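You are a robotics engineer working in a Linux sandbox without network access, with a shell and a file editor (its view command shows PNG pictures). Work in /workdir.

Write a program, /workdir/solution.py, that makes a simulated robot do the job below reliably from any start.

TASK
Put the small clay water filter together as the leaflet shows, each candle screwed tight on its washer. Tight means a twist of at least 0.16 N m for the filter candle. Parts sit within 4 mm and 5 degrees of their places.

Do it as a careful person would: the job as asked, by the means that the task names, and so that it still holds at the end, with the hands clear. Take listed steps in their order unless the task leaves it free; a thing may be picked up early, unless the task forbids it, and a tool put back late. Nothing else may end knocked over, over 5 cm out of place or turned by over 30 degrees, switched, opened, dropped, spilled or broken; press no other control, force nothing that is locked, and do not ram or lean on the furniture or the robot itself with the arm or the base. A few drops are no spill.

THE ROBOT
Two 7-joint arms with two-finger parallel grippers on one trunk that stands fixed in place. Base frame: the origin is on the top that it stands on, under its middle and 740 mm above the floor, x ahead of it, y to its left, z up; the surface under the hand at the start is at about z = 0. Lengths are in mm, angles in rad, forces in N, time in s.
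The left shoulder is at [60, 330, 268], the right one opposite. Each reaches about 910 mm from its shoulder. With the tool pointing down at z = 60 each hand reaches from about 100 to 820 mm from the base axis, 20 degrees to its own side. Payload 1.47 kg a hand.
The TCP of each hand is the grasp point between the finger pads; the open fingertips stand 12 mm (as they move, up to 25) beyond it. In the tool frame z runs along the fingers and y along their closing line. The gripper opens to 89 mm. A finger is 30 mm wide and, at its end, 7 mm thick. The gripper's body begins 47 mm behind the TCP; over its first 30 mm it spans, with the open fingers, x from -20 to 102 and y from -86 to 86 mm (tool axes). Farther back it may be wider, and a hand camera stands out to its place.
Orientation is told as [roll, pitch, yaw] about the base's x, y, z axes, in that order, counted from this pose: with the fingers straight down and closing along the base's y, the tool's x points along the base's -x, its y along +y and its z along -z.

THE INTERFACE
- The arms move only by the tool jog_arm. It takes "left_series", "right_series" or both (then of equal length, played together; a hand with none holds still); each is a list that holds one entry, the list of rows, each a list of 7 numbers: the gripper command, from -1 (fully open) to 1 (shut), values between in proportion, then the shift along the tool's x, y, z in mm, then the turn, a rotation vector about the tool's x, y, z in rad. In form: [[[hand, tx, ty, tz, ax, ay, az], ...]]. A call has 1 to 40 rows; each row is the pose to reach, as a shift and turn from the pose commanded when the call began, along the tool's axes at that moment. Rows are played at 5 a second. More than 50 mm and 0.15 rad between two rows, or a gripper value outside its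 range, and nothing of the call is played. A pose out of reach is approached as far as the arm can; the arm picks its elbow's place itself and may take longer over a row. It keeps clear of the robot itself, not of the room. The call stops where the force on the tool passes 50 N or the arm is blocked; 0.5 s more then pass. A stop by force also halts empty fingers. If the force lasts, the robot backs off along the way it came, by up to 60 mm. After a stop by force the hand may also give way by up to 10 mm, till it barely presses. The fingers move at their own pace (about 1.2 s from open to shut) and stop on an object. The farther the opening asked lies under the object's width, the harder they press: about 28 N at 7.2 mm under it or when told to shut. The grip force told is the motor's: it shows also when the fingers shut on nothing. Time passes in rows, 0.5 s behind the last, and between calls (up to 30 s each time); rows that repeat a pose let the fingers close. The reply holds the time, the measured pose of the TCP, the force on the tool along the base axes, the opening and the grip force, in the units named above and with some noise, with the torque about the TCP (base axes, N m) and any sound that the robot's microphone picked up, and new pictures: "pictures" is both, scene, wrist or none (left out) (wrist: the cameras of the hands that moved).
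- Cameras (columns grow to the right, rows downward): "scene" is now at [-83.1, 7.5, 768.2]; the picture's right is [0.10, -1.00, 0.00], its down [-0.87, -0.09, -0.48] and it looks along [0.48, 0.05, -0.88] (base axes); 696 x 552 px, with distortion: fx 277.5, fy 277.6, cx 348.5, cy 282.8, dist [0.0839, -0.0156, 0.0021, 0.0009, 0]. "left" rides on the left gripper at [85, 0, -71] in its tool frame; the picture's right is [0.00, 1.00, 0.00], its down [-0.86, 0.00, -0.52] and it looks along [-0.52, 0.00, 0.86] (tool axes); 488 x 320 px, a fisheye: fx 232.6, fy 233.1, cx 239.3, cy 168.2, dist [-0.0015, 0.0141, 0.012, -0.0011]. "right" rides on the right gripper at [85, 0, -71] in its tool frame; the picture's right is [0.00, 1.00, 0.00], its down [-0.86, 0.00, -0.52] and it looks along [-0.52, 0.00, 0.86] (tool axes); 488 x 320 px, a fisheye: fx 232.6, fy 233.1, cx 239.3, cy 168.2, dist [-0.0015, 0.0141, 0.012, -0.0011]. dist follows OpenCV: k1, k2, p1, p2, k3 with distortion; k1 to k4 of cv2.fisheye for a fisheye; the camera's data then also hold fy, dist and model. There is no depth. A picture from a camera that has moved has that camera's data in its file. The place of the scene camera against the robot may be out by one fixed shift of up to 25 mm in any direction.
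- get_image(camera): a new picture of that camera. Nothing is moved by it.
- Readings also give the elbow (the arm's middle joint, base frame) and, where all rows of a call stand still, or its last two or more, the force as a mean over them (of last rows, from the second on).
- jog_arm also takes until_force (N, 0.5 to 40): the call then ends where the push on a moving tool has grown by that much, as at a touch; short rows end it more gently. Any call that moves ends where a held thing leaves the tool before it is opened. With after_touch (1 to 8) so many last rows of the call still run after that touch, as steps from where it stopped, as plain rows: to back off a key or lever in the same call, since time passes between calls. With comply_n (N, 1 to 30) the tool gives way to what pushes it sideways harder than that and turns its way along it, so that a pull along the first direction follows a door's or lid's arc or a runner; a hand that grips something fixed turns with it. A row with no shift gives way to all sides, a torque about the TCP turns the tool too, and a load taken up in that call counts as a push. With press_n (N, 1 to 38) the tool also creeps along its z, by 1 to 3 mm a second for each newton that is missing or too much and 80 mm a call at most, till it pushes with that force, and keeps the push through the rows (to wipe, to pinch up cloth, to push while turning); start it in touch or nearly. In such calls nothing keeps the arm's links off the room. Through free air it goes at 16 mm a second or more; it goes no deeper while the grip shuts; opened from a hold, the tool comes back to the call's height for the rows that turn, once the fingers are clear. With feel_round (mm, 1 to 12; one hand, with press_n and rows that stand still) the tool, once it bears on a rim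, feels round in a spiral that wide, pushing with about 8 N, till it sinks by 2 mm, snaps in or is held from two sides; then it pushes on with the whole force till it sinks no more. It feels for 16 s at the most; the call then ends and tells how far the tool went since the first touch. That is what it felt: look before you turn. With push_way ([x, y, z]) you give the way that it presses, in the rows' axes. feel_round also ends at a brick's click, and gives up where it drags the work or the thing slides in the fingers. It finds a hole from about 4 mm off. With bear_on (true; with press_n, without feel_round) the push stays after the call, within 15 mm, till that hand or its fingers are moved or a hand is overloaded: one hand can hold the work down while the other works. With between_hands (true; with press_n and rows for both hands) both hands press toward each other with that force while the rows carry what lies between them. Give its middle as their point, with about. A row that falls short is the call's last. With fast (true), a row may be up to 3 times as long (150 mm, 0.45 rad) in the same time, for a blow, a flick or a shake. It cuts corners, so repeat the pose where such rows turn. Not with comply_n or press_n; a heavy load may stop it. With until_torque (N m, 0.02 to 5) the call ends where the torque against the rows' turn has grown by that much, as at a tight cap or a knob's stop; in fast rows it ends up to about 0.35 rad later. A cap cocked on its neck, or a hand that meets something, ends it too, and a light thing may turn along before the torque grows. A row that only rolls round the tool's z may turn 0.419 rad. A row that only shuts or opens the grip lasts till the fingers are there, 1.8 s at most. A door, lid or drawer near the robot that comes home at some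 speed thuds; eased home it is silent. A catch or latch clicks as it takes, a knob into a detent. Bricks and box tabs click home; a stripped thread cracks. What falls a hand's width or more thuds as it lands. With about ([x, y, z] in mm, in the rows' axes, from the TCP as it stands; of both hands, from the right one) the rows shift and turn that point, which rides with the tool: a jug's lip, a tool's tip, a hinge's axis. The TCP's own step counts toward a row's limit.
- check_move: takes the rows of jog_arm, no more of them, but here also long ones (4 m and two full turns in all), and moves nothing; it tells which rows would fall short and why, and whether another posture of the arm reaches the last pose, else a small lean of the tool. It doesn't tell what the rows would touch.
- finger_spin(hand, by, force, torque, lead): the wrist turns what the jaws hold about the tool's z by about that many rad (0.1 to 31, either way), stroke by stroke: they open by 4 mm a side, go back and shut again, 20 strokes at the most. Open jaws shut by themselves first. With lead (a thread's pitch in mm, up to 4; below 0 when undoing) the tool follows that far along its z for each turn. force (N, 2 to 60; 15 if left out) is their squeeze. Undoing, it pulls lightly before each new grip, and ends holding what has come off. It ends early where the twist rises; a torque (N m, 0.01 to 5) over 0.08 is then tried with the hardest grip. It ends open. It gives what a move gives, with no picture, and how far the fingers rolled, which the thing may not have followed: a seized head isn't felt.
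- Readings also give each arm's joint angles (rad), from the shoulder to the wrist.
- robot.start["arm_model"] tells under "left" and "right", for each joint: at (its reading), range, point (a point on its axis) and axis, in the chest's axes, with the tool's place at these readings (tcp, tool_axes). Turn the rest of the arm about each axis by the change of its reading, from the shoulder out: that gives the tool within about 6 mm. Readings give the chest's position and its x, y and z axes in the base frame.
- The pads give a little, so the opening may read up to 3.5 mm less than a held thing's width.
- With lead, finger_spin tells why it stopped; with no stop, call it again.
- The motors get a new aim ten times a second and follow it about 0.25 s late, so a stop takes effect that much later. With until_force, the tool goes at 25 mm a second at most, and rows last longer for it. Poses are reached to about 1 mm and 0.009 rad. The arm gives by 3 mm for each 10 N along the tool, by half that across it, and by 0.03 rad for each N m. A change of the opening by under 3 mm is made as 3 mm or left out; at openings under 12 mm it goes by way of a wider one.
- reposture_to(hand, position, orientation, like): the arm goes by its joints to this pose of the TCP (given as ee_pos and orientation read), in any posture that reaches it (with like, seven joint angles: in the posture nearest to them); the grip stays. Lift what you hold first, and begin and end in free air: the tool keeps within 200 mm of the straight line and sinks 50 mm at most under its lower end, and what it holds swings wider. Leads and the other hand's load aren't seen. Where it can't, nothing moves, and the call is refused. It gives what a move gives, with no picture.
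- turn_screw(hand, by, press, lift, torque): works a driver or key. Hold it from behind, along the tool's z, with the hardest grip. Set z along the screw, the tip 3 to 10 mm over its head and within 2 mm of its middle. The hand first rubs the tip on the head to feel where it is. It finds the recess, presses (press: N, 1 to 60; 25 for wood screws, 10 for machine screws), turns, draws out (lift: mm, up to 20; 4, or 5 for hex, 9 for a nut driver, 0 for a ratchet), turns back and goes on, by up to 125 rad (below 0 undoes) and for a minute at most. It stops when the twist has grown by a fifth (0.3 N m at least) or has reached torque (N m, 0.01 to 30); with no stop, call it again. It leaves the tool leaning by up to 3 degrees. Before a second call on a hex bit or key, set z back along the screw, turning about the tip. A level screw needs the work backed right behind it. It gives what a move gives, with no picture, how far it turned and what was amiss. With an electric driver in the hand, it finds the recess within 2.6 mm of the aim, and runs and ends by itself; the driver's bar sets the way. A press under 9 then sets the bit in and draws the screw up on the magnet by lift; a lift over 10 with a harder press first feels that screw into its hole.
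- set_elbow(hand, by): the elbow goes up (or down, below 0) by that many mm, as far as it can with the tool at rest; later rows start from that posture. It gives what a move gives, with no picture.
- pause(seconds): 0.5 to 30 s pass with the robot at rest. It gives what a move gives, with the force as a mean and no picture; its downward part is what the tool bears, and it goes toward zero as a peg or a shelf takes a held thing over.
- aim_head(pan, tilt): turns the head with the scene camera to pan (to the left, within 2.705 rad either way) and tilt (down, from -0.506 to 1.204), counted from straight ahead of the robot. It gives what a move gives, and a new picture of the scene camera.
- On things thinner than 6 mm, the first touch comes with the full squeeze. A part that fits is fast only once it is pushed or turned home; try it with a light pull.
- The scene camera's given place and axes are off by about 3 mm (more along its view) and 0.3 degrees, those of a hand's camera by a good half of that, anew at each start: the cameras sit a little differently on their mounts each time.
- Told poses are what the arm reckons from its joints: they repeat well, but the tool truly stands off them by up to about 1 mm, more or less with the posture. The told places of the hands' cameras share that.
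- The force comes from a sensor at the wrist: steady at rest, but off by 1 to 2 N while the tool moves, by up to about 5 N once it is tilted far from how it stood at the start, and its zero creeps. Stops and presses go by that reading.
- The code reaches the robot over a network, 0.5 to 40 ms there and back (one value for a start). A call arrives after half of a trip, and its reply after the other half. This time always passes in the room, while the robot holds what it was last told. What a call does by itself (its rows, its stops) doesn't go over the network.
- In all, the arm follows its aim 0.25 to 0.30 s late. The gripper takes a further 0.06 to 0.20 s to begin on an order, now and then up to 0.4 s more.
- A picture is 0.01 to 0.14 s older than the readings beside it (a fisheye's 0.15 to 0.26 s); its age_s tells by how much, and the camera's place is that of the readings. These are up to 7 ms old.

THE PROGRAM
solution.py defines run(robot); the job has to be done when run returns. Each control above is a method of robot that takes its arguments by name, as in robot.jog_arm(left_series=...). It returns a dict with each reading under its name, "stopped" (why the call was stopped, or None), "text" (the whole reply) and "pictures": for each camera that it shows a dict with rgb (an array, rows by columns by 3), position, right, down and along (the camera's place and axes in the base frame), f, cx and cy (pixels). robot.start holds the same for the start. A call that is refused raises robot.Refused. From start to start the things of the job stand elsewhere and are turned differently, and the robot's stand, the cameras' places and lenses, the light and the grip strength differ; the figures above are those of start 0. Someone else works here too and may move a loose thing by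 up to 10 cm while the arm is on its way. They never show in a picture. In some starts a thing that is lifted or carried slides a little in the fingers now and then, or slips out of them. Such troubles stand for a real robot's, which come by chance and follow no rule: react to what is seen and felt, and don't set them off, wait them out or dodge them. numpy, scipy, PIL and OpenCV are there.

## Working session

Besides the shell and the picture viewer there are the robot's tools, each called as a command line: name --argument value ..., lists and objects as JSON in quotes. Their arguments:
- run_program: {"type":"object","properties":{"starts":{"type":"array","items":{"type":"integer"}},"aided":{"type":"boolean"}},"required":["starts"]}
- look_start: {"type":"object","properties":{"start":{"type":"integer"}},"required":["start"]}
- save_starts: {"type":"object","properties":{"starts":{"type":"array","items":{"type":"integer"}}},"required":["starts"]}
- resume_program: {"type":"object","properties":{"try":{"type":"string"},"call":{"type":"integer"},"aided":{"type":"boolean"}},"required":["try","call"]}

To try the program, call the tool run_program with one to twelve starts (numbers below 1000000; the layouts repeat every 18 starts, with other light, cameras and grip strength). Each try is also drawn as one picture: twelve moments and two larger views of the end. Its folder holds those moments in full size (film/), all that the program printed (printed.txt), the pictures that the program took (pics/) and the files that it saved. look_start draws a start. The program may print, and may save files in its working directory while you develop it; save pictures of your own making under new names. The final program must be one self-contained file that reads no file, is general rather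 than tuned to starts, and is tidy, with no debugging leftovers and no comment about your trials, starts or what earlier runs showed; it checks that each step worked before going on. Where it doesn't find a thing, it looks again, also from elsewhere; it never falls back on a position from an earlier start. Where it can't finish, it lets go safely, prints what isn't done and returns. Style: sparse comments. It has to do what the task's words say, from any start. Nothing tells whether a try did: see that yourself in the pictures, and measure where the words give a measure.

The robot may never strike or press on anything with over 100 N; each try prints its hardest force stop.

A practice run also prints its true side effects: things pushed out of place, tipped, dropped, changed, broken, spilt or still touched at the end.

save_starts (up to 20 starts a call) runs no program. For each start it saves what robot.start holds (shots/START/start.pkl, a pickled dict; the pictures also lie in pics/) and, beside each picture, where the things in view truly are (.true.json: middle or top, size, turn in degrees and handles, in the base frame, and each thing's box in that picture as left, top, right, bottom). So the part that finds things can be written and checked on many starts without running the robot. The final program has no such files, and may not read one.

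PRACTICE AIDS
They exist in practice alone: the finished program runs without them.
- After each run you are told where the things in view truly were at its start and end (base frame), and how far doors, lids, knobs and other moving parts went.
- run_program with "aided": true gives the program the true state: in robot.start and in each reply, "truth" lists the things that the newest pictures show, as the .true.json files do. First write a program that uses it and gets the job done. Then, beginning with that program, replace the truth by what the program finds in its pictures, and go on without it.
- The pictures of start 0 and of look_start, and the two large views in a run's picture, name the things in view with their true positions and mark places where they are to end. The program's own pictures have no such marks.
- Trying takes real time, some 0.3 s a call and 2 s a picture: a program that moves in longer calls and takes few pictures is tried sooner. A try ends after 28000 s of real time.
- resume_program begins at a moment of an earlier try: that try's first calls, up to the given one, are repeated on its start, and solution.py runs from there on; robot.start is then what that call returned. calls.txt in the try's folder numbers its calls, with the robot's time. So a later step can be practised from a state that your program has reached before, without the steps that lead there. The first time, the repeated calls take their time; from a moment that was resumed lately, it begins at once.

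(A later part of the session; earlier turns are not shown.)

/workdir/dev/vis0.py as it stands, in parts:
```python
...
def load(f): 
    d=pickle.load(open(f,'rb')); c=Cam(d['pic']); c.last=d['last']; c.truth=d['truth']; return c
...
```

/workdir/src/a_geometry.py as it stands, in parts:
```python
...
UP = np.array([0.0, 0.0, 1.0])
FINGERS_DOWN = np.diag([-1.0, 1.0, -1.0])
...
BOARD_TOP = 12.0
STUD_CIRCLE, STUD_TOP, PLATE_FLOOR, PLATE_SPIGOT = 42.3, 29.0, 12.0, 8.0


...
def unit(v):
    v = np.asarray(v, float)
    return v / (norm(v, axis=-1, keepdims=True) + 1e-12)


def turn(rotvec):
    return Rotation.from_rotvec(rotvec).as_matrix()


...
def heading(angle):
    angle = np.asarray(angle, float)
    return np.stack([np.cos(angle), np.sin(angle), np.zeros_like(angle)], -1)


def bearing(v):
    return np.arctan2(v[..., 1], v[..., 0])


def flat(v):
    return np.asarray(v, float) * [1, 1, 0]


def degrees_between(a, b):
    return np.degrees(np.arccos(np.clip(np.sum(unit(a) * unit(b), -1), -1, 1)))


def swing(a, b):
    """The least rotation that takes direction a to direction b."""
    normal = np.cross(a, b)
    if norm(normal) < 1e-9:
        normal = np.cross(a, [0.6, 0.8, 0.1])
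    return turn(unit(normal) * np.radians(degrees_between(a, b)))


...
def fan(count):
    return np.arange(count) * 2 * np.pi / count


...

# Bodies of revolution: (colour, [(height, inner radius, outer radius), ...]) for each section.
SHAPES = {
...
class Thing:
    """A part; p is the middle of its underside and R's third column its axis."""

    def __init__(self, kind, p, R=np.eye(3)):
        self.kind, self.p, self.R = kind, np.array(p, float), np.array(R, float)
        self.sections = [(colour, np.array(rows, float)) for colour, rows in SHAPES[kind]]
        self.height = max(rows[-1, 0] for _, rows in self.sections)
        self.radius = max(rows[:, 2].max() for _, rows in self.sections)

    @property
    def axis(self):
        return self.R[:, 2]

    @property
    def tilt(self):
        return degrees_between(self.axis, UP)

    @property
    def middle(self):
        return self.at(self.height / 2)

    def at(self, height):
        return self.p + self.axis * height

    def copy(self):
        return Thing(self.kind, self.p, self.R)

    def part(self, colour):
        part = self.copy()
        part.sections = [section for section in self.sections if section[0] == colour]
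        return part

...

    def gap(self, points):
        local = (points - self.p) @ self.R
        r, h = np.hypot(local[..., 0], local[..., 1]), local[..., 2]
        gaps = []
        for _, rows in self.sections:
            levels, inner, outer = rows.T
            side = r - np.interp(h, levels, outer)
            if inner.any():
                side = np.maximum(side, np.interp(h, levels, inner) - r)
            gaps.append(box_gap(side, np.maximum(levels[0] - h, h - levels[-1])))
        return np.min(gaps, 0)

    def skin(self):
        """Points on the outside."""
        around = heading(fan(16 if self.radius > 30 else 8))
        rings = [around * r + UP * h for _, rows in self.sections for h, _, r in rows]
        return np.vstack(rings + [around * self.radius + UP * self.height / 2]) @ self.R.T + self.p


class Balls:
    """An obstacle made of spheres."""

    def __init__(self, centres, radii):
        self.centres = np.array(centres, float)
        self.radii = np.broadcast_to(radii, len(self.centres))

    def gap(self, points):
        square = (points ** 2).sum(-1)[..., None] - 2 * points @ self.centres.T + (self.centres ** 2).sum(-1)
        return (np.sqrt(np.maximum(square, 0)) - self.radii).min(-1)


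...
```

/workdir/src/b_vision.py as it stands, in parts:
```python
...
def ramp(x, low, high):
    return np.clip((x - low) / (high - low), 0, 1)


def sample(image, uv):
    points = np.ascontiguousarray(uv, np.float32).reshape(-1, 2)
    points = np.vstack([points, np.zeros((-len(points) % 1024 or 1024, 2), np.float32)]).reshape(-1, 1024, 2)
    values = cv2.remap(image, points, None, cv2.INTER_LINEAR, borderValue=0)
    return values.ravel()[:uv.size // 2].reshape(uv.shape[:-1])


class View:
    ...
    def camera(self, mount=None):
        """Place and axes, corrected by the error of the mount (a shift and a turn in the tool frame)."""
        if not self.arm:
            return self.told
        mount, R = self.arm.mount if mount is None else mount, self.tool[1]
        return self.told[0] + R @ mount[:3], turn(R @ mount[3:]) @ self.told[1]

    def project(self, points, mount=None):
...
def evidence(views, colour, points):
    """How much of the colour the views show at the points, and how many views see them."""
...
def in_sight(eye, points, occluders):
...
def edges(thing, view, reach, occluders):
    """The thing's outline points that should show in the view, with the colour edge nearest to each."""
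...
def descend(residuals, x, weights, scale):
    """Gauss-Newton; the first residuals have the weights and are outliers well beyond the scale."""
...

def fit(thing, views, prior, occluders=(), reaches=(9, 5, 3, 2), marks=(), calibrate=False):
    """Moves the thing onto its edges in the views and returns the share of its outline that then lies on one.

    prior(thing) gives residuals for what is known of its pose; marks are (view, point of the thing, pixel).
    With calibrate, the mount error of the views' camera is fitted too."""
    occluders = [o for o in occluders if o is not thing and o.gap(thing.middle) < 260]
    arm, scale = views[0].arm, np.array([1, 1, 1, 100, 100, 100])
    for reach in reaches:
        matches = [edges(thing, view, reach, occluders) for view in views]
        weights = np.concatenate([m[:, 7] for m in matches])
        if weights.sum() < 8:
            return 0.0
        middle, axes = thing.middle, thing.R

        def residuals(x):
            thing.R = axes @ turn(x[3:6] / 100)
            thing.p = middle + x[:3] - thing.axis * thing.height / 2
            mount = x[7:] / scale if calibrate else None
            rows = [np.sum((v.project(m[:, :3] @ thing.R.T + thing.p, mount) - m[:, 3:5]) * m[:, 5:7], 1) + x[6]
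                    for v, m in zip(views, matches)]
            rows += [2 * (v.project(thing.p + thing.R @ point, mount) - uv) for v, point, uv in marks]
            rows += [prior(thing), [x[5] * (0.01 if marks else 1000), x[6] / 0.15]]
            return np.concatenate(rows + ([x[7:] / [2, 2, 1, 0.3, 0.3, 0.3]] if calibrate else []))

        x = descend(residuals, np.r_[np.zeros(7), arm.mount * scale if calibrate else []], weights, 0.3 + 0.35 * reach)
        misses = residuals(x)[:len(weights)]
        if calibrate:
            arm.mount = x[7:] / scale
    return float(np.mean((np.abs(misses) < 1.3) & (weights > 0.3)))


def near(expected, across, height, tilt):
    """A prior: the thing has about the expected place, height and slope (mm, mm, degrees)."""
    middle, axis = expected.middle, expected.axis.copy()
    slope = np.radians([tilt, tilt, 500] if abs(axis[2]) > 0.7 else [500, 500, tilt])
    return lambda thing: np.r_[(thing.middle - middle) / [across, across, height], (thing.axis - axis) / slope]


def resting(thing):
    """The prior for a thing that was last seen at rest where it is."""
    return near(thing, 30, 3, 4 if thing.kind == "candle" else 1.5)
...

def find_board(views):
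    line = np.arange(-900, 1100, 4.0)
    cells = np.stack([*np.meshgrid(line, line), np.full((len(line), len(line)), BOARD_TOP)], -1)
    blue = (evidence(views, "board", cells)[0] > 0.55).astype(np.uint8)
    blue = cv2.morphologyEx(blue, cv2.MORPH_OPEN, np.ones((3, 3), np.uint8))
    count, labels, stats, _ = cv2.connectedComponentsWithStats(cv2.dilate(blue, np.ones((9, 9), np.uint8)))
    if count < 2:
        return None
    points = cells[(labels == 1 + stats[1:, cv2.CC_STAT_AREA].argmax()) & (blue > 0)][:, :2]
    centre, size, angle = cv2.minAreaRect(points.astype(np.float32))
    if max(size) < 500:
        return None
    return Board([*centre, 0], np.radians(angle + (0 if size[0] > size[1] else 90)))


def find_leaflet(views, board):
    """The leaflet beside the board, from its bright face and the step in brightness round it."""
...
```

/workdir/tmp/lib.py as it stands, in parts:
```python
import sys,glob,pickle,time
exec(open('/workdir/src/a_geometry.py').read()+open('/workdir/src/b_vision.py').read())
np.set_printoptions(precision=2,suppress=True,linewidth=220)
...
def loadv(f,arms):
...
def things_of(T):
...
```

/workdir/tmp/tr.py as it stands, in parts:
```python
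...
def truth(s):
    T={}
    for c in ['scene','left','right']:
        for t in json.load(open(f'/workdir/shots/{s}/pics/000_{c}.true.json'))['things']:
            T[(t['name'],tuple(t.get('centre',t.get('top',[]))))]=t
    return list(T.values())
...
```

View /workdir/tmp/v.png

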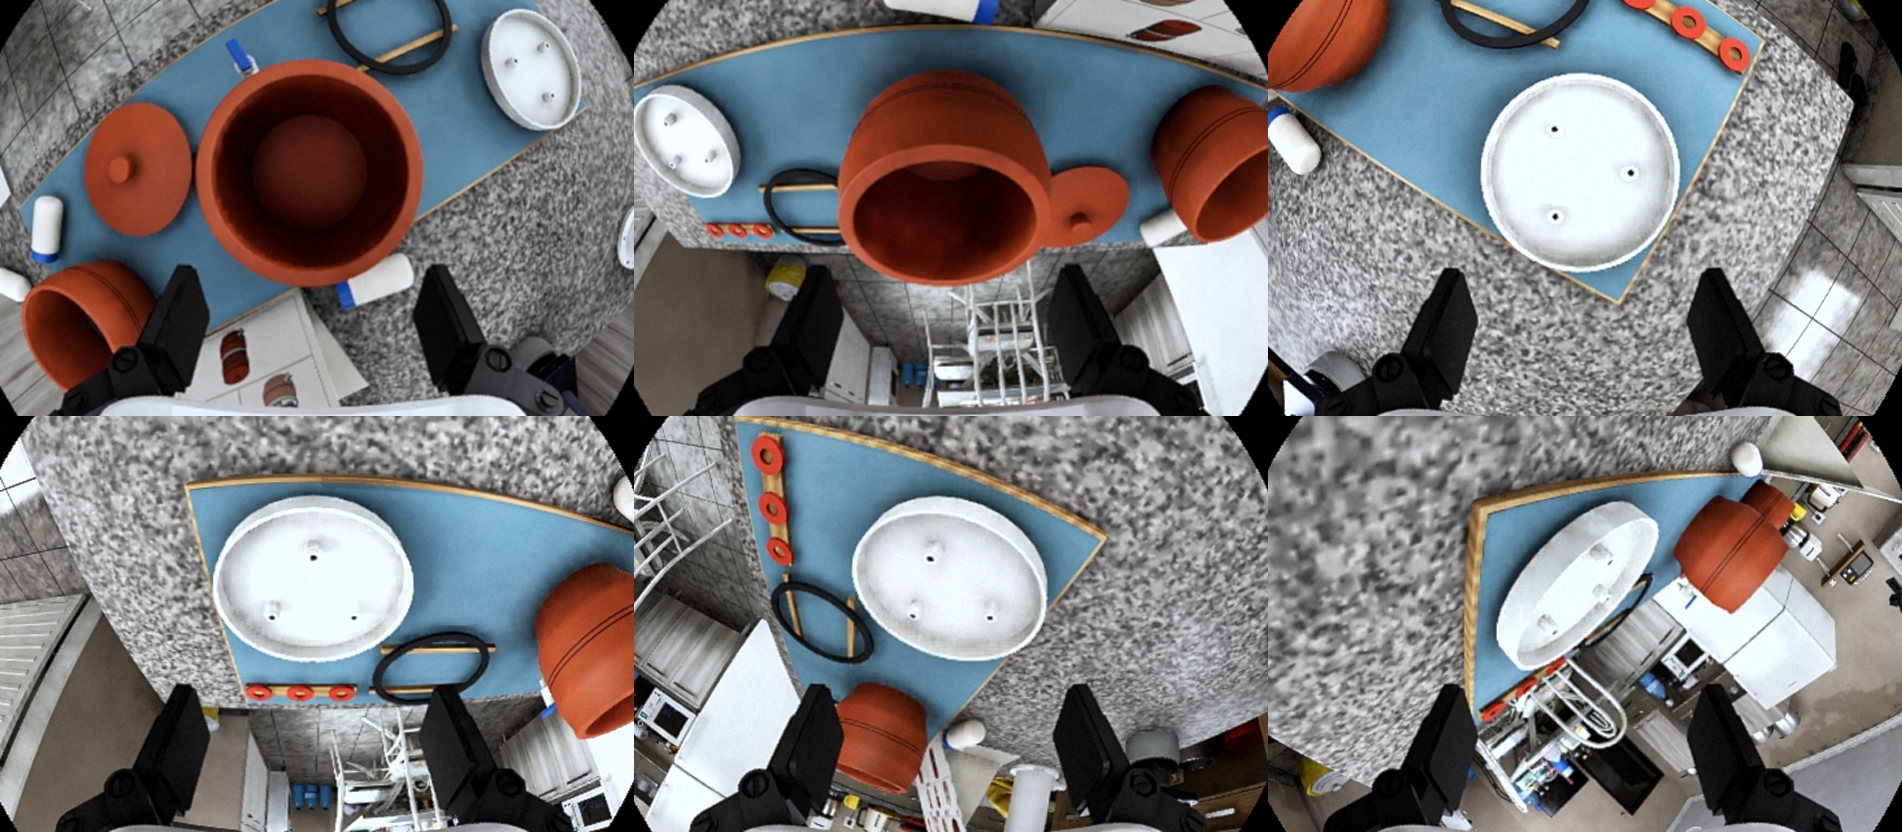

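```bash
cd /workdir && python - <<'EOF'
s=open('src/b_vision.py').read()
a=s.index('def fit(thing'); b=s.index('def find_board')
new='''def fit(thing, views, prior, occluders=(), reaches=(9, 5, 3, 2), marks=(), calibrate=False):
    """Moves the thing onto its edges in the views and returns the share of its outline that then lies on one.

    prior(thing) gives residuals for what is known of its pose; marks are (view, point of the thing, pixel).
    With calibrate, the mount error of the views' camera is fitted too."""
    occluders = [o for o in occluders if o is not thing and o.gap(thing.middle) < 260]
    arm, scale = views[0].arm, np.array([1, 1, 1, 100, 100, 100])
    for reach in reaches:
        matches = [edges(thing, view, reach, occluders) for view in views]
        strength = np.concatenate([m[:, 7] for m in matches])
        if strength.sum() < 8:
            return 0.0
        weights = np.concatenate([m[:, 7] * np.sqrt(40 / (20 + len(m))) for m in matches])
        middle, axes = thing.middle, thing.R

        def residuals(x):
            thing.R = axes @ turn(x[3:6] / 100)
            thing.p = middle + x[:3] - thing.axis * thing.height / 2
            mount = x[7:] / scale if calibrate else None
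            rows = [np.sum((v.project(m[:, :3] @ thing.R.T + thing.p, mount) - m[:, 3:5]) * m[:, 5:7], 1) + x[6]
                    for v, m in zip(views, matches)]
            rows += [3 * (v.project(thing.p + thing.R @ point, mount) - uv) for v, point, uv in marks]
            rows += [prior(thing), [x[5] * (0.01 if marks else 1000), x[6] / 0.15]]
            return np.concatenate(rows + ([x[7:] / [2, 2, 2, 0.3, 0.3, 0.3]] if calibrate else []))

        x = descend(residuals, np.r_[np.zeros(7), arm.mount * scale if calibrate else []], weights, 0.3 + 0.35 * reach)
        misses = residuals(x)[:len(weights)]
        if calibrate:
            arm.mount = x[7:] / scale
    return float(np.mean((np.abs(misses) < 1.3) & (strength > 0.3)))


def near(expected, across, height, tilt):
    """A prior: the thing has about the expected place, height and slope (mm, mm, degrees)."""
    middle, axis = expected.middle, expected.axis.copy()
    slope = np.radians([tilt, tilt, 500] if abs(axis[2]) > 0.7 else [500, 500, tilt])
    return lambda thing: np.r_[(thing.middle - middle) / [across, across, height], (thing.axis - axis) / slope]


def visible(view, points, occluders):
    return (sample(view.open, view.project(points)) > 0.99) & in_sight(view.camera()[0], points, occluders)


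def stud_spots(plate, view, studs, occluders):
    """A map of small dark spots in the plane of the studs' tops, 4 cells to the mm; None where no stud shows."""
    if not visible(view, plate.studs[studs] + UP, occluders).any():
        return None
    line = np.arange(-240, 241) / 4
    cells = np.stack([*np.meshgrid(line, line), np.full((len(line), len(line)), STUD_TOP)], -1)
    uv = view.project(cells @ plate.R.T + plate.p)
    dark = np.where(sample(view.open, uv) > 0.99, sample(view.contrast["black"], uv), -255).astype(np.float32)
    core = cv2.GaussianBlur(dark, None, 4)
    halo = np.zeros((41, 41), np.uint8)
    cv2.circle(halo, (20, 20), 19, 1)
    return core - cv2.dilate(core, halo)


def fit_plate(plate, views, prior, occluders=(), studs=(0, 1, 2), calibrate=False):
    """Fits the plate, and its turn by the dark bores of the given studs; returns the quality and the studs seen."""
    studs, occluders = list(studs), [o for o in occluders if o is not plate]
    quality = fit(plate, views, prior, occluders, calibrate=calibrate)
    maps = [(view, stud_spots(plate, view, studs, occluders)) for view in views if studs and quality > 0.4]
    maps = [(view, spots) for view, spots in maps if spots is not None]
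    if not maps:
        return quality, []
    turns = np.radians(np.arange(-60, 60))
    cells = 240 + 4 * STUD_CIRCLE * heading(turns[:, None] + fan(3)[studs])[..., :2]
    found = sum(np.maximum(sample(cv2.dilate(spots, np.ones((9, 9))), cells), 0).sum(1) for _, spots in maps).argmax()
    marks, seen = [], set()
    for (view, spots), (stud, cell) in itertools.product(maps, zip(studs, cells[found].round().astype(int))):
        patch = spots[cell[1] - 16:cell[1] + 17, cell[0] - 16:cell[0] + 17]
        if patch.max() > 15:
            moments = cv2.moments(np.maximum(patch - 0.5 * patch.max(), 0))
            spot = (cell - 256 + np.array([moments["m10"], moments["m01"]]) / moments["m00"]) / 4
            marks.append((view, STUDS[stud], view.project(plate.p + plate.R @ [*spot, STUD_TOP])))
            seen.add(stud)
    if marks:
        plate.R = plate.R @ turn(UP * turns[found])
        quality = fit(plate, views, prior, occluders, (3, 2), marks, calibrate)
    return quality, sorted(seen)


# Circles that should (or, with a negative weight, should not) show a colour: (colour, height, radius, weight).
PATTERNS = {
    "lower pot": [("clay", 142, 74, 0.7), ("clay", 80, 82, 0.3), ("clay", 142, 105, -0.6)],
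    "upper pot": [("clay", 115, 77, 0.7), ("clay", 60, 82, 0.3), ("clay", 115, 105, -0.6)],
    "lid": [("clay", 12, 74, 0.5), ("clay", 20, 35, 0.5), ("clay", 12, 98, -0.6)],
    "plate": [("white", 28, 77, 0.5), ("white", 12, 25, 0.5), ("white", 28, 97, -0.6)],
    "ring": [("black", 4, 74, 1.0), ("black", 4, 58, -0.4), ("black", 4, 90, -0.4)],
    "washer": [("red", 3, 12.7, 1.0), ("red", 3, 26, -0.8), ("red", 3, 1, -0.3)],
    "candle": [("blue", 7, 14, 0.4), ("white", 30, 14, 0.2), ("white", 55, 14, 0.2), ("white", 78, 14, 0.2),
               ("white", 55, 36, -0.2)],
}


def grid(centre, radius, step):
    line = np.arange(-radius, radius + 1, step)
    cells = np.stack([*np.meshgrid(line, line), np.zeros((len(line), len(line)))], -1).reshape(-1, 3)
    return cells[norm(cells, axis=1) <= radius] + flat(centre)


def peaks(points, scores, apart, count):
    scores, best = np.array(scores), []
    while len(best) < count and len(scores) and scores.max() > 0.35:
        best.append(scores.argmax())
        scores[norm(points - points[best[-1]], axis=1) < apart] = 0
    return best


def guesses(kind, views, centre, radius, levels):
    """Likely poses of such a thing resting at one of the levels, best first."""
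    model, pattern = Thing(kind, np.zeros(3)), PATTERNS[kind]
    around = heading(fan(16 if model.radius > 30 else 8))
    cells = grid(centre, radius, {"ring": 3, "washer": 3, "candle": 5}.get(kind, 7))
    stances = [(0.0, [np.eye(3)], pattern[0][0], np.array([pattern[0][2], 0, pattern[0][1]]))]
    if kind == "candle":
        stances = [(0.0, [np.eye(3)], "white", UP * 78), (model.height, [FINGERS_DOWN], "blue", UP * 7),
                   (model.radius, [swing(UP, way) for way in heading(fan(24))], "blue", UP * 7)]
    things, scores = [], []
    for level, (rise, turns, telltale, anchor) in itertools.product(levels, stances):
        spots = cells + UP * (level + rise + (turns[0] @ anchor)[2])
        spots = spots[evidence(views, telltale, spots)[0] > 0.45]
        for R in turns if len(spots) else []:
            p = spots - R @ anchor
            score = sum(weight * evidence(views, colour, p[:, None] + (around * r + UP * h) @ R.T)[0].mean(1)
                        for colour, h, r, weight in pattern)
            for i in peaks(p, score, 0.8 * model.radius, 12):
                things.append(Thing(kind, p[i], R))
                scores.append(score[i])
    return [things[i] for i in peaks(np.array([t.middle for t in things]), scores, 0.8 * model.radius, 60)]


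def overlap(thing, other):
    if not isinstance(other, Thing):
        return other.gap(thing.middle) < 0
    if other.kind == thing.kind and norm(thing.middle - other.middle) < 1.2 * thing.radius:
        return True
    return min(thing.gap(other.skin()).min(), other.gap(thing.skin()).min()) < -9 or (
        thing.radius > 30 < other.radius and norm(thing.middle - other.middle) < 60)


def likeness(thing, views, occluders):
    """The share of the thing's surface in sight that has its colour, for the colour that fares worst."""
    shares = []
    for colour in {colour for colour, _ in thing.sections}:
        right = count = 0
        for view in views:
            eye, (points, normals) = view.camera()[0], thing.part(colour).faces()
            seen = (np.sum(unit(eye - points) * normals, 1) > 0.3) & visible(view, points + normals, occluders + [thing])
            right, count = right + sample(view.member[colour], view.project(points))[seen].sum(), count + seen.sum()
        shares.append((right + 1.5) / (count + 2))
    return min(shares)


def detect(kind, count, views, centre, radius, levels, known):
    """Up to so many things of the kind that fit the views well and are none of the known ones."""
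    found, doubtful, tried = [], [], 0
    for thing in guesses(kind, views, centre, radius, levels):
        others = [o for o in known + found if o.gap(thing.middle) < 260]
        if len(found) == count or tried == 5 * count + 3:
            break
        if any(overlap(thing, o) for o in others if isinstance(o, Thing) == (getattr(o, "kind", kind) == kind)):
            continue
        close = sorted(views, key=lambda v: norm(v.camera()[0] - thing.middle))
        close = [v for v in close if visible(v, thing.skin(), others).mean() > 0.35][:3]
        if not close:
            continue
        tried += 1
        quality = fit(thing, close, near(thing, 30, 2, 4 if kind == "candle" else 2), others)
        thing.quality = quality = quality * ramp(likeness(thing, close, others), 0.2, 0.6)
        if quality > 0.45 and not any(overlap(thing, o) for o in others):
            (found if quality > 0.75 else doubtful).append(thing)
    for thing in sorted(doubtful, key=lambda t: -t.quality):
        if len(found) < count and not any(overlap(thing, o) for o in found):
            found.append(thing)
    return found


def find_tap(pot, views):
    """The way that the lower pot's tap points, from its blue handle."""
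    ways = heading(fan(180))
    spots = pot.p + np.array([ways * r + UP * h for r in (115, 125, 135, 145) for h in (TAP_HEIGHT,)])
    shown = evidence(views, "blue", spots)[0].mean(0)
    best = np.convolve(np.tile(shown, 3), np.ones(3), "same")[180:360].argmax()
    close = degrees_between(ways, ways[best]) < 9
    return unit(shown[close] @ ways[close] + 1e-3 * ways[best])


'''
s=s[:a]+new+s[b:]
open('src/b_vision.py','w').write(s)
g=open('src/a_geometry.py').read()
g=g.replace('''    def gap(self, points):
        local = (points - self.p) @ self.R
        r, h''','''    @property
    def studs(self):
        return self.p + STUDS @ self.R.T

    def gap(self, points):
        local = (points - self.p) @ self.R
        r, h''')
g=g.replace('''

class Balls:''','''
    def faces(self):
        """Points in the midst of the outer and upper faces, and their normals."""
        around, points, normals = heading(fan(24)), [], []
        for _, rows in self.sections:
            corners = np.vstack([rows[:, [2, 0]], rows[-1, [1, 0]]])
            for (r, h), (dr, dh) in zip(corners, np.diff(corners, axis=0)):
                points.append(around * (r + dr / 2) + UP * (h + dh / 2))
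                normals.append(unit(around * dh - UP * dr))
        return np.vstack(points) @ self.R.T + self.p, np.vstack(normals) @ self.R.T


class Balls:''')
g=g.replace('''# Bodies of revolution''','''STUDS = heading(fan(3)) * STUD_CIRCLE + UP * STUD_TOP

# Bodies of revolution''')
g=g.replace("STUD_CIRCLE, STUD_TOP, PLATE_FLOOR, PLATE_SPIGOT = 42.3, 29.0, 12.0, 8.0","STUD_CIRCLE, STUD_TOP, PLATE_FLOOR, PLATE_SPIGOT = 42.3, 29.0, 12.0, 8.0\nTAP_HEIGHT = 50.0")
open('src/a_geometry.py','w').write(g)
EOF
cat > tmp/t3.py <<'EOF'
exec(open('/workdir/tmp/lib.py').read())
D='runs/014_start26/'; arms={}
vs=[loadv(f,arms) for f in sorted(glob.glob(D+'0*.pkl'))[2:]]
S,T,M=pickle.load(open('tmp/fit26.pkl','rb'))
for h in M: arms[h].mount=M[h]; print(h,M[h]*[1,1,1,57,57,57])
TH=[Thing(*t) for t in T]; pot=[t for t in TH if t.kind=='lower pot'][0]
r,h=np.meshgrid(np.arange(90,170,4.),np.arange(0,90,4.))
P=pot.p+r[...,None]*np.array([1.,0,0])+h[...,None]*UP
tot=0;cnt=0
for v in vs:
    if norm(v.camera()[0]-pot.p)>560: continue
    s=visible(v,P,TH); tot=tot+s*sample(v.member['blue'],v.project(P)); cnt=cnt+s
e=(9*tot/(cnt+.01)).round().astype(int)
print('   ',''.join(f'{int(x):4d}' for x in r[0]))
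for k in range(len(h)-1,5,-1): print(f'{int(h[k,0]):3d}',''.join(f'{x:4d}' if x else '   .' for x in e[k]))
pl=[t for t in TH if t.kind=='plate'][0]; print(pl.p)
for v in vs:
    if 'plate' in v.name or 'survey' in v.name:
        p=pl.copy(); t0=time.time(); q=fit_plate(p,[v],near(pl,30,1,1),TH); print(v.name[-14:],q,p.p-pl.p,round(np.degrees(bearing(p.R[:,0])),1),round(time.time()-t0,2))
EOF
python tmp/t3.py; grep -n "candle" -A3 runs/010_start2/solution.py | tail -60
```

```text
right [-0.26 -1.28  1.44 -0.05 -0.19 -0.08]
left [ 1.65  0.06 -2.56 -0.17 -0.23  0.02]
      90  94  98 102 106 110 114 118 122 126 130 134 138 142 146 150 154 158 162 166
 88    .   .   .   .   .   .   2   2   2   2   2   2   2   2   1   .   .   .   .   .
 84    .   .   .   .   .   .   2   2   3   3   3   3   2   2   2   .   .   .   .   .
 80    .   .   .   .   .   .   4   5   6   5   5   5   5   5   4   1   .   .   .   .
 76    .   .   .   .   .   .   4   7   7   7   7   8   8   7   7   5   .   .   .   .
 72    .   .   .   .   .   .   3   7   8   8   8   9   9   9   8   6   1   .   .   .
 68    .   .   .   .   .   .   1   3   4   4   4   4   5   5   5   4   1   .   .   .
 64    .   .   .   .   .   .   .   2   2   2   2   2   2   2   2   2   1   .   .   .
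 60    .   .   .   .   .   .   .   1   2   2   2   2   2   2   1   1   1   .   .   .
 56    .   .   .   .   .   .   .   1   1   2   2   2   2   2   1   1   1   .   .   .
 52    .   .   .   .   .   .   .   .   1   1   1   1   2   2   1   1   1   .   .   .
 48    .   .   .   .   .   .   .   .   .   1   1   1   1   1   1   1   1   .   .   .
 44    .   .   .   .   .   .   .   .   .   .   1   1   1   .   .   .   .   .   .   .
 40    .   .   .   .   .   .   .   .   .   .   1   1   1   .   .   .   .   .   .   .
 36    .   1   .   .   .   .   .   .   .   .   .   1   .   .   .   .   .   .   .   .
 32    1   1   .   .   .   .   .   .   .   .   .   1   .   .   .   .   .   .   .   .
 28    1   1   .   .   .   .   .   .   .   .   .   .   .   .   .   .   .   .   .   .
 24    1   1   .   .   .   .   .   .   .   .   .   .   .   .   .   .   .   .   .   .
[ 433.95 -169.65   12.01]
002_survey.pkl (1.0, [0, 1, 2]) [ 0.03  1.68 -0.11] -59.7 0.32
003_survey.pkl (0.84251968503937, [0, 1, 2]) [ 0.2  -0.19  0.12] -59.8 0.29
004_survey.pkl (0.8538461538461538, [0, 1, 2]) [-0.09 -1.01  0.13] -60.1 0.3
005_survey.pkl (0.972972972972973, [0]) [-1.2  -2.72  0.26] -58.3 0.29
006_survey.pkl (0.4, []) [-11.32  -9.62   0.03] -0.0 0.16
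007_survey.pkl (0.0, []) [0. 0. 0.] -0.0 0.04
/031_plate.pkl (1.0, [0, 1, 2]) [-0.12  0.3  -0.4 ] -59.9 0.29
/032_plate.pkl (1.0, [0, 1, 2]) [ 0.41 -0.16 -0.55] -60.1 0.3
/033_plate.pkl (1.0, [0, 1, 2]) [-0.17 -0.45 -1.12] -60.1 0.3
/034_plate.pkl (0.8031496062992126, [0, 1, 2]) [-0.06  0.74 -0.63] -60.0 0.29
/035_plate.pkl (0.7777777777777778, [0, 1, 2]) [-0.59  0.48 -0.89] -59.7 0.29
/036_plate.pkl (0.87248322147651, [0, 1, 2]) [ 0.57 -0.76 -0.47] -59.9 0.3
/037_plate.pkl (0.7523809523809524, [0, 1, 2]) [ 0.03  0.86 -0.83] -60.4 0.31
/038_plate.pkl (0.7384615384615385, [1, 2]) [ 1.03 -0.78 -0.48] -58.9 0.31
84:        p,c=t['candle plate'],t['filter candle']
85-        print(tag,L['time_s'],L['left_ee_pos'],'q7',L['left_joint angles'][6],'F',L['left_contact_force'],'Mz',L['left_moment'][2],'pl',p['centre'][:2],p['yaw'],'c',c['centre'][2],c['yaw'],'rel',(c['yaw']-p['yaw']+180)%360-180,(L['stopped'] or '')[:60],L.get('heard',''))
86-    def roll(a,step=0.4,hold=0,**k):
87-        n=int(np.ceil(abs(a)/step));rows=[[b.g[h],0,0,0,0,0,a*i/n] for i in range(1,n+1)]
```

```bash
cd /workdir && sed -i 's/TAP_HEIGHT = 50.0/TAP_HEIGHT = 74.0/' src/a_geometry.py && sed -n '76,130p' runs/010_start2/solution.py; grep -n "candle" runs/008_start2/solution.py | head -20; cat > tmp/det.py <<'EOF'
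exec(open('/workdir/tmp/lib.py').read())
for D in (sys.argv[1:] or sorted(glob.glob('runs/01[345]_start*'))):
    try: T=pickle.load(open(D+'/truth.pkl','rb'))
    except: continue
    TH=things_of(T); arms={}; t0=time.time()
    vs=[loadv(f,arms) for f in sorted(glob.glob(D+'/*survey.pkl'))]
    out=D[-7:]; b=find_board(vs); L=find_leaflet(vs,b)
    known=[L] if L else []
    for k,n,lv in (('lower pot',1,[12]),('upper pot',1,[12]),('lid',1,[12]),('plate',1,[12]),('ring',1,[19]),('washer',3,[19]),('candle',3,[0,12])):
        f=detect(k,n,vs,b.centre,680,lv,known); known+=f; out+=f' |{k[:3]}'+('' if len(f)==n else ' MISSING')
        if k=='lower pot':
            w=find_tap(f[0],vs); known.append(Balls([f[0].p+w*r+UP*h for r,h in((100,50),(120,60),(140,70))],22)); out+=f' tap{np.degrees(bearing(w)):.0f}'
        for t in f:
            o=min([x for x in TH if x.kind==k],key=lambda x:norm(x.middle-t.middle))
            out+=f' {t.quality:.2f}/{norm(flat(t.middle-o.middle)):.0f},{(t.middle-o.middle)[2]:.0f},{degrees_between(t.axis,o.axis):.0f}'
    print(out,f't {time.time()-t0:.1f}')
EOF
python tmp/det.py
```

```text
            if np.abs(e).max()<1e-4: return q,True
            d=J.T@np.linalg.solve(J@J.T+1e-4*np.eye(len(e)),e)
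            q=q+d*min(1,0.4/np.abs(d).max())
        return q,False
def run(robot):
    b=Bot(robot); b.g['left']=1; h='left'; sh=b.show; b.show=lambda h:0
    def T(tag=''):
        L=b.last;t={x['name']:x for x in L['truth'] if x['centre'][2]>150}
        p,c=t['candle plate'],t['filter candle']
        print(tag,L['time_s'],L['left_ee_pos'],'q7',L['left_joint angles'][6],'F',L['left_contact_force'],'Mz',L['left_moment'][2],'pl',p['centre'][:2],p['yaw'],'c',c['centre'][2],c['yaw'],'rel',(c['yaw']-p['yaw']+180)%360-180,(L['stopped'] or '')[:60],L.get('heard',''))
    def roll(a,step=0.4,hold=0,**k):
        n=int(np.ceil(abs(a)/step));rows=[[b.g[h],0,0,0,0,0,a*i/n] for i in range(1,n+1)]
        b.last=robot.jog_arm(left_series=[rows+[rows[-1]]*hold],**k); b.cmd[h]=b.pose(h)
    b.move('left',[477.5,206.4,270],hold=1)
    b.move('left',[477.5,206.4,240],until_force=5,v=2);T()
    for i in range(6):
        q7=b.last['left_joint angles'][6]
        roll(q7+2.5,press_n=10,until_torque=0.10);T('turn')
        if b.last['stopped']: break
        b.grip(h,52);T('open')
        roll(b.last['left_joint angles'][6]-2.5);
        b.grip(h,0);T('shut')
    for i in range(26):
        roll(0.06,hold=2,press_n=15);T('step')
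        if 'heard' in b.last: break
111:    b.move('left',[476,206.4,275],hold=2); b.pic('left','c1'); b.tr('candle')
start14 |low tap-0 0.99/2,-3,1 |upp 0.77/2,-1,1 |lid 0.80/2,-0,0 |pla 0.77/3,1,0 |rin 0.83/2,-0,0 |was 0.97/3,1,1 1.00/3,-1,0 0.94/3,2,0 |can 0.78/2,1,1 0.85/11,-6,4 0.78/1,-0,1 t 6.6
_start5 |low tap-45 0.99/2,-0,1 |upp 0.96/1,3,1 |lid 1.00/2,1,0 |pla 0.78/1,3,1 |rin 0.87/1,-2,1 |was 0.94/0,-0,0 0.94/1,-0,0 0.92/1,0,0 |can 0.88/2,3,2 0.92/3,1,2 0.89/1,2,179 t 6.5
start26 |low tap1 0.99/0,-4,1 |upp 0.96/1,-3,0 |lid 1.00/1,-5,0 |pla 0.89/2,2,0 |rin 0.94/1,0,1 |was 1.00/2,2,0 1.00/2,2,0 0.96/1,-0,0 |can 0.96/2,-2,2 0.78/6,10,1 0.92/1,-1,1 t 5.2
start18 |low tap-45 0.89/4,-5,1 |upp 0.76/4,-2,1 |lid 0.93/5,-4,0 |pla 0.74/712,0,1 |rin 0.80/2,-2,1 |was 0.88/1,-1,0 0.86/1,-1,0 0.91/1,-2,0 |can 0.88/5,-7,1 0.63/11,-9,9 0.50/5,-2,1 t 9.8
start20 |low tap0 0.99/1,1,0 |upp 0.97/2,2,1 |lid 1.00/2,-1,0 |pla 0.78/3,1,1 |rin 0.90/3,0,1 |was 0.95/4,2,0 0.97/4,1,1 1.00/4,3,0 |can 0.94/3,7,177 0.74/4,7,4 0.59/79,11,10 t 12.1
start21 |low tap-45 0.99/4,-4,0 |upp 0.95/5,-3,1 |lid 0.95/4,-5,2 |pla 0.87/3,3,2 |rin 0.86/3,-4,1 |was 0.91/3,-1,0 0.87/4,-2,0 0.89/3,-2,0 |can 0.90/7,-3,1 0.92/5,-4,1 0.89/5,-4,3 t 6.2
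start24 |low tap-44 0.80/4,-1,1 |upp 0.88/5,1,10 |lid 0.99/4,1,1 |pla 0.74/5,4,1 |rin 0.71/7,-2,2 |was 0.87/5,1,0 0.89/5,-0,0 0.85/5,0,0 |can 0.86/4,1,3 0.89/5,1,4 0.64/8,-12,1 t 14.6
start28 |low tap0 1.00/0,-3,1 |upp 0.91/2,0,0 |lid 0.92/1,-0,1 |pla 0.87/2,4,1 |rin 0.84/0,0,1 |was 0.93/1,5,0 0.97/2,4,1 0.83/3,-3,0 |can 0.80/2,2,1 0.76/5,4,2 0.83/3,1,0 t 9.3
start29 |low tap-46 0.89/1,-2,0 |upp 0.96/1,2,0 |lid 1.00/0,-1,1 |pla 0.83/406,0,1 |rin 0.75/4,-3,1 |was 0.80/4,-1,0 0.82/4,-1,0 0.79/4,-2,0 |can 0.94/1,2,2 0.97/3,7,1 0.95/2,3,4 t 7.4
start31 |low tap0 0.98/3,-4,1 |upp 0.94/3,-1,0 |lid 0.85/4,-5,2 |pla 0.85/2,1,1 |rin 0.81/2,0,1 |was 0.97/1,2,0 0.96/3,-1,0 0.98/2,1,1 |can 0.81/3,3,4 0.83/4,1,4 0.88/4,-4,1 t 10.5
start35 |low tap1 0.76/3,0,1 |upp 0.96/1,1,1 |lid 0.86/2,-1,1 |pla 0.70/1,1,1 |rin 0.70/2,-3,1 |was 0.79/1,-0,0 0.94/2,-2,0 0.87/2,-1,0 |can 0.91/3,1,1 0.93/2,1,0 0.79/1,1,1 t 9.0
```

```bash
cd /workdir && cat > tmp/t4.py <<'EOF'
exec(open('/workdir/tmp/lib.py').read())
src=open('/workdir/src/b_vision.py').read()
exec(src.replace("scores.append(score[i])","scores.append(score[i]); things[-1].score=score[i]").replace("        if quality > 0.45 and not any","        if DBG: print('   ',kind,thing.middle.round(),thing.axis.round(1),'score %.2f q %.2f like %.2f'%(thing.score,quality,likeness(thing,close,others)),len(close),[len(edges(thing,v,2,others)) for v in close],'err %.0f'%min(norm(o.middle-thing.middle) for o in TH if o.kind==kind))\n        if quality > 0.45 and not any"))
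for D in sys.argv[1:]:
    T=pickle.load(open(D+'/truth.pkl','rb')); TH=things_of(T); arms={}
    vs=[loadv(f,arms) for f in sorted(glob.glob(D+'/*survey.pkl'))]
    b=find_board(vs); L=find_leaflet(vs,b); known=[L]; print(D,[t.middle for t in TH if t.kind=='candle'])
    for k,n,lv in (('lower pot',1,[12]),('upper pot',1,[12]),('lid',1,[12]),('plate',1,[12]),('candle',3,[0,12])):
        DBG=k in('plate','candle')
        f=detect(k,n,vs,b.centre,680,lv,known); known+=f
        if k=='lower pot':
            w=find_tap(f[0],vs); known.append(Balls([f[0].p+w*r+UP*h for r,h in((100,50),(120,60),(140,70))],22))
EOF
python tmp/t4.py runs/015_start18 runs/015_start20 runs/015_start29
```

```text
runs/015_start18 [array([771., 226.,  34.]), array([714., 191.,  58.]), array([434., 264.,  34.])]
    plate [ 116. -143.   29.] [-0. -0.  1.] score 0.89 q 0.70 like 0.93 3 [120, 130, 104] err 3
    plate [ 47. 316.  27.] [0. 0. 1.] score 0.70 q 0.29 like 0.77 2 [93, 53] err 467
    plate [ -30. -460.   26.] [0. 0. 1.] score 0.58 q 0.48 like 0.93 3 [21, 8, 18] err 348
    plate [ 800. -346.   27.] [-0.  0.  1.] score 0.56 q 0.74 like 0.90 1 [20] err 712
    plate [ 786. -439.   27.] [0. 0. 1.] score 0.56 q 0.65 like 0.89 1 [48] err 731
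    plate [ 980. -109.   27.] [-0. -0.  1.] score 0.54 q 0.32 like 0.87 1 [45] err 864
    plate [  39. -324.   27.] [ 0. -0.  1.] score 0.53 q 0.30 like 0.83 3 [95, 82, 65] err 196
    plate [914. -11.  27.] [ 0. -0.  1.] score 0.53 q 0.36 like 0.87 2 [17, 54] err 809
    candle [437. 268.  27.] [ 0.7 -0.7  0. ] score 0.82 q 0.88 like 0.87 2 [121, 122] err 9
    candle [780. 228.  31.] [0. 1. 0.] score 0.76 q 0.58 like 0.65 3 [120, 114, 79] err 10
    candle [394. 326.  34.] [-0.6  0.8  0. ] score 0.71 q 0.49 like 0.85 2 [50, 51] err 74
    candle [373. 298.  35.] [-0.9  0.4 -0. ] score 0.62 q 0.44 like 0.71 2 [60, 58] err 70
    candle [719. 192.  47.] [-0. -0.  1.] score 0.60 q 0.44 like 0.59 3 [116, 105, 109] err 12
    candle [782. 228.  25.] [0.1 1.  0.1] score 0.53 q 0.63 like 0.68 3 [121, 118, 81] err 14
    candle [782. 227.  24.] [0.1 1.  0. ] score 0.53 q 0.60 like 0.68 3 [120, 121, 83] err 15
    candle [388. 331.  57.] [-0.1 -0.   1. ] score 0.53 q 0.00 like 0.16 2 [62, 51] err 85
    candle [359. 299.  22.] [-0.7  0.7 -0. ] score 0.52 q 0.04 like 0.25 1 [62] err 83
    candle [744. 197.  36.] [-1.  -0.2  0. ] score 0.52 q 0.00 like 0.16 3 [93, 99, 73] err 38
    candle [407. 297.  57.] [-0.1  0.1  1. ] score 0.52 q 0.30 like 0.50 2 [52, 52] err 49
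    candle [778. 228.  25.] [0.2 1.  0.1] score 0.51 q 0.55 like 0.58 3 [119, 105, 91] err 11
    candle [935. 411.  57.] [-0.1 -0.1  1. ] score 0.50 q 0.33 like 0.75 1 [79] err 248
    candle [ 175. -168.   45.] [ 0. -0.  1.] score 0.47 q 0.00 like 0.12 3 [36, 72, 77] err 504
    candle [719. 193.  56.] [-0.  0.  1.] score 0.47 q 0.50 like 0.61 3 [115, 104, 110] err 5
    candle [ 171. -175.   45.] [-0.  0.  1.] score 0.47 q 0.00 like 0.11 3 [35, 77, 79] err 512
    candle [467. 385.  57.] [0.1 0.  1. ] score 0.46 q 0.00 like 0.10 3 [64, 66, 65] err 127
    candle [926. 483.  57.] [-0.1  0.1  1. ] score 0.46 q 0.13 like 0.38 1 [78] err 301
runs/015_start20 [array([615., 570.,  58.]), array([653., 654.,  27.]), array([273., 212.,  23.])]
    plate [ 435. -167.   28.] [0. 0. 1.] score 0.85 q 0.78 like 0.94 3 [120, 128, 127] err 3
    candle [276. 212.  30.] [-0.3 -0.9 -0. ] score 0.77 q 0.94 like 0.89 3 [96, 111, 110] err 7
    candle [305. 287.  33.] [0.4 0.9 0.1] score 0.72 q 0.48 like 0.86 3 [83, 63, 68] err 82
    candle [650. 657.  34.] [ 0.3  1.  -0.1] score 0.72 q 0.74 like 0.81 3 [114, 63, 114] err 8
    candle [628. 586.  36.] [-0.3 -0.9  0.1] score 0.60 q 0.26 like 0.47 3 [115, 100, 109] err 30
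    candle [614. 573.  57.] [-0. -0.  1.] score 0.56 q 0.50 like 0.75 3 [116, 117, 113] err 4
    candle [692. 624.  34.] [ 1.  -0.2  0. ] score 0.51 q 0.13 like 0.42 3 [85, 28, 105] err 50
    candle [652. 656.  26.] [ 0.3  1.  -0.1] score 0.50 q 0.72 like 0.60 3 [118, 110, 96] err 3
    candle [646. 651.  44.] [-0.1  0.2  1. ] score 0.50 q 0.34 like 0.57 3 [82, 63, 104] err 19
    candle [305. 273.  57.] [-0.  0.  1.] score 0.49 q 0.00 like 0.19 3 [68, 21, 22] err 77
    candle [651. 656.  27.] [ 0.3  1.  -0.1] score 0.48 q 0.72 like 0.81 3 [115, 69, 111] err 3
    candle [305. 284.  34.] [0.4 0.9 0.1] score 0.47 q 0.59 like 0.86 3 [80, 62, 53] err 80
    candle [307. 514.  45.] [-0. -0.  1.] score 0.47 q 0.00 like 0.08 3 [53, 48, 49] err 305
    candle [  76. -354.   46.] [-0.  0.  1.] score 0.47 q 0.00 like 0.07 2 [64, 61] err 600
    candle [ 495. -151.   57.] [0. 0. 1.] score 0.47 q 0.46 like 0.75 3 [32, 53, 50] err 427
    candle [615. 625.  23.] [-1.  -0.2  0. ] score 0.46 q 0.03 like 0.25 3 [107, 58, 78] err 48
    candle [303. 273.  57.] [-0.  0.  1.] score 0.46 q 0.00 like 0.13 3 [62, 22, 50] err 76
    candle [ 496. -160.   45.] [0. 0. 1.] score 0.46 q 0.54 like 0.75 3 [18, 45, 43] err 434
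    candle [612. 610.  34.] [-1.  -0.2  0. ] score 0.44 q 0.06 like 0.34 3 [94, 68, 81] err 47
runs/015_start29 [array([818., 237.,  34.]), array([766., 359.,  22.]), array([431., 226.,  34.])]
    plate [ 117. -141.   28.] [ 0. -0.  1.] score 0.91 q 0.67 like 0.92 3 [120, 130, 103] err 4
    plate [ 45. 327.  27.] [0. 0. 1.] score 0.70 q 0.41 like 0.81 2 [88, 51] err 478
    plate [ -40. -519.   27.] [0. 0. 1.] score 0.57 q 0.83 like 0.98 1 [24] err 406
    candle [432. 226.  36.] [-0.6  0.8  0. ] score 0.84 q 0.94 like 0.91 2 [118, 118] err 3
    candle [764. 357.  29.] [ 0.5 -0.9 -0. ] score 0.84 q 0.97 like 0.92 3 [118, 119, 93] err 8
    candle [818. 235.  37.] [-1.  -0.1  0.1] score 0.77 q 0.95 like 0.95 3 [59, 121, 46] err 4
```

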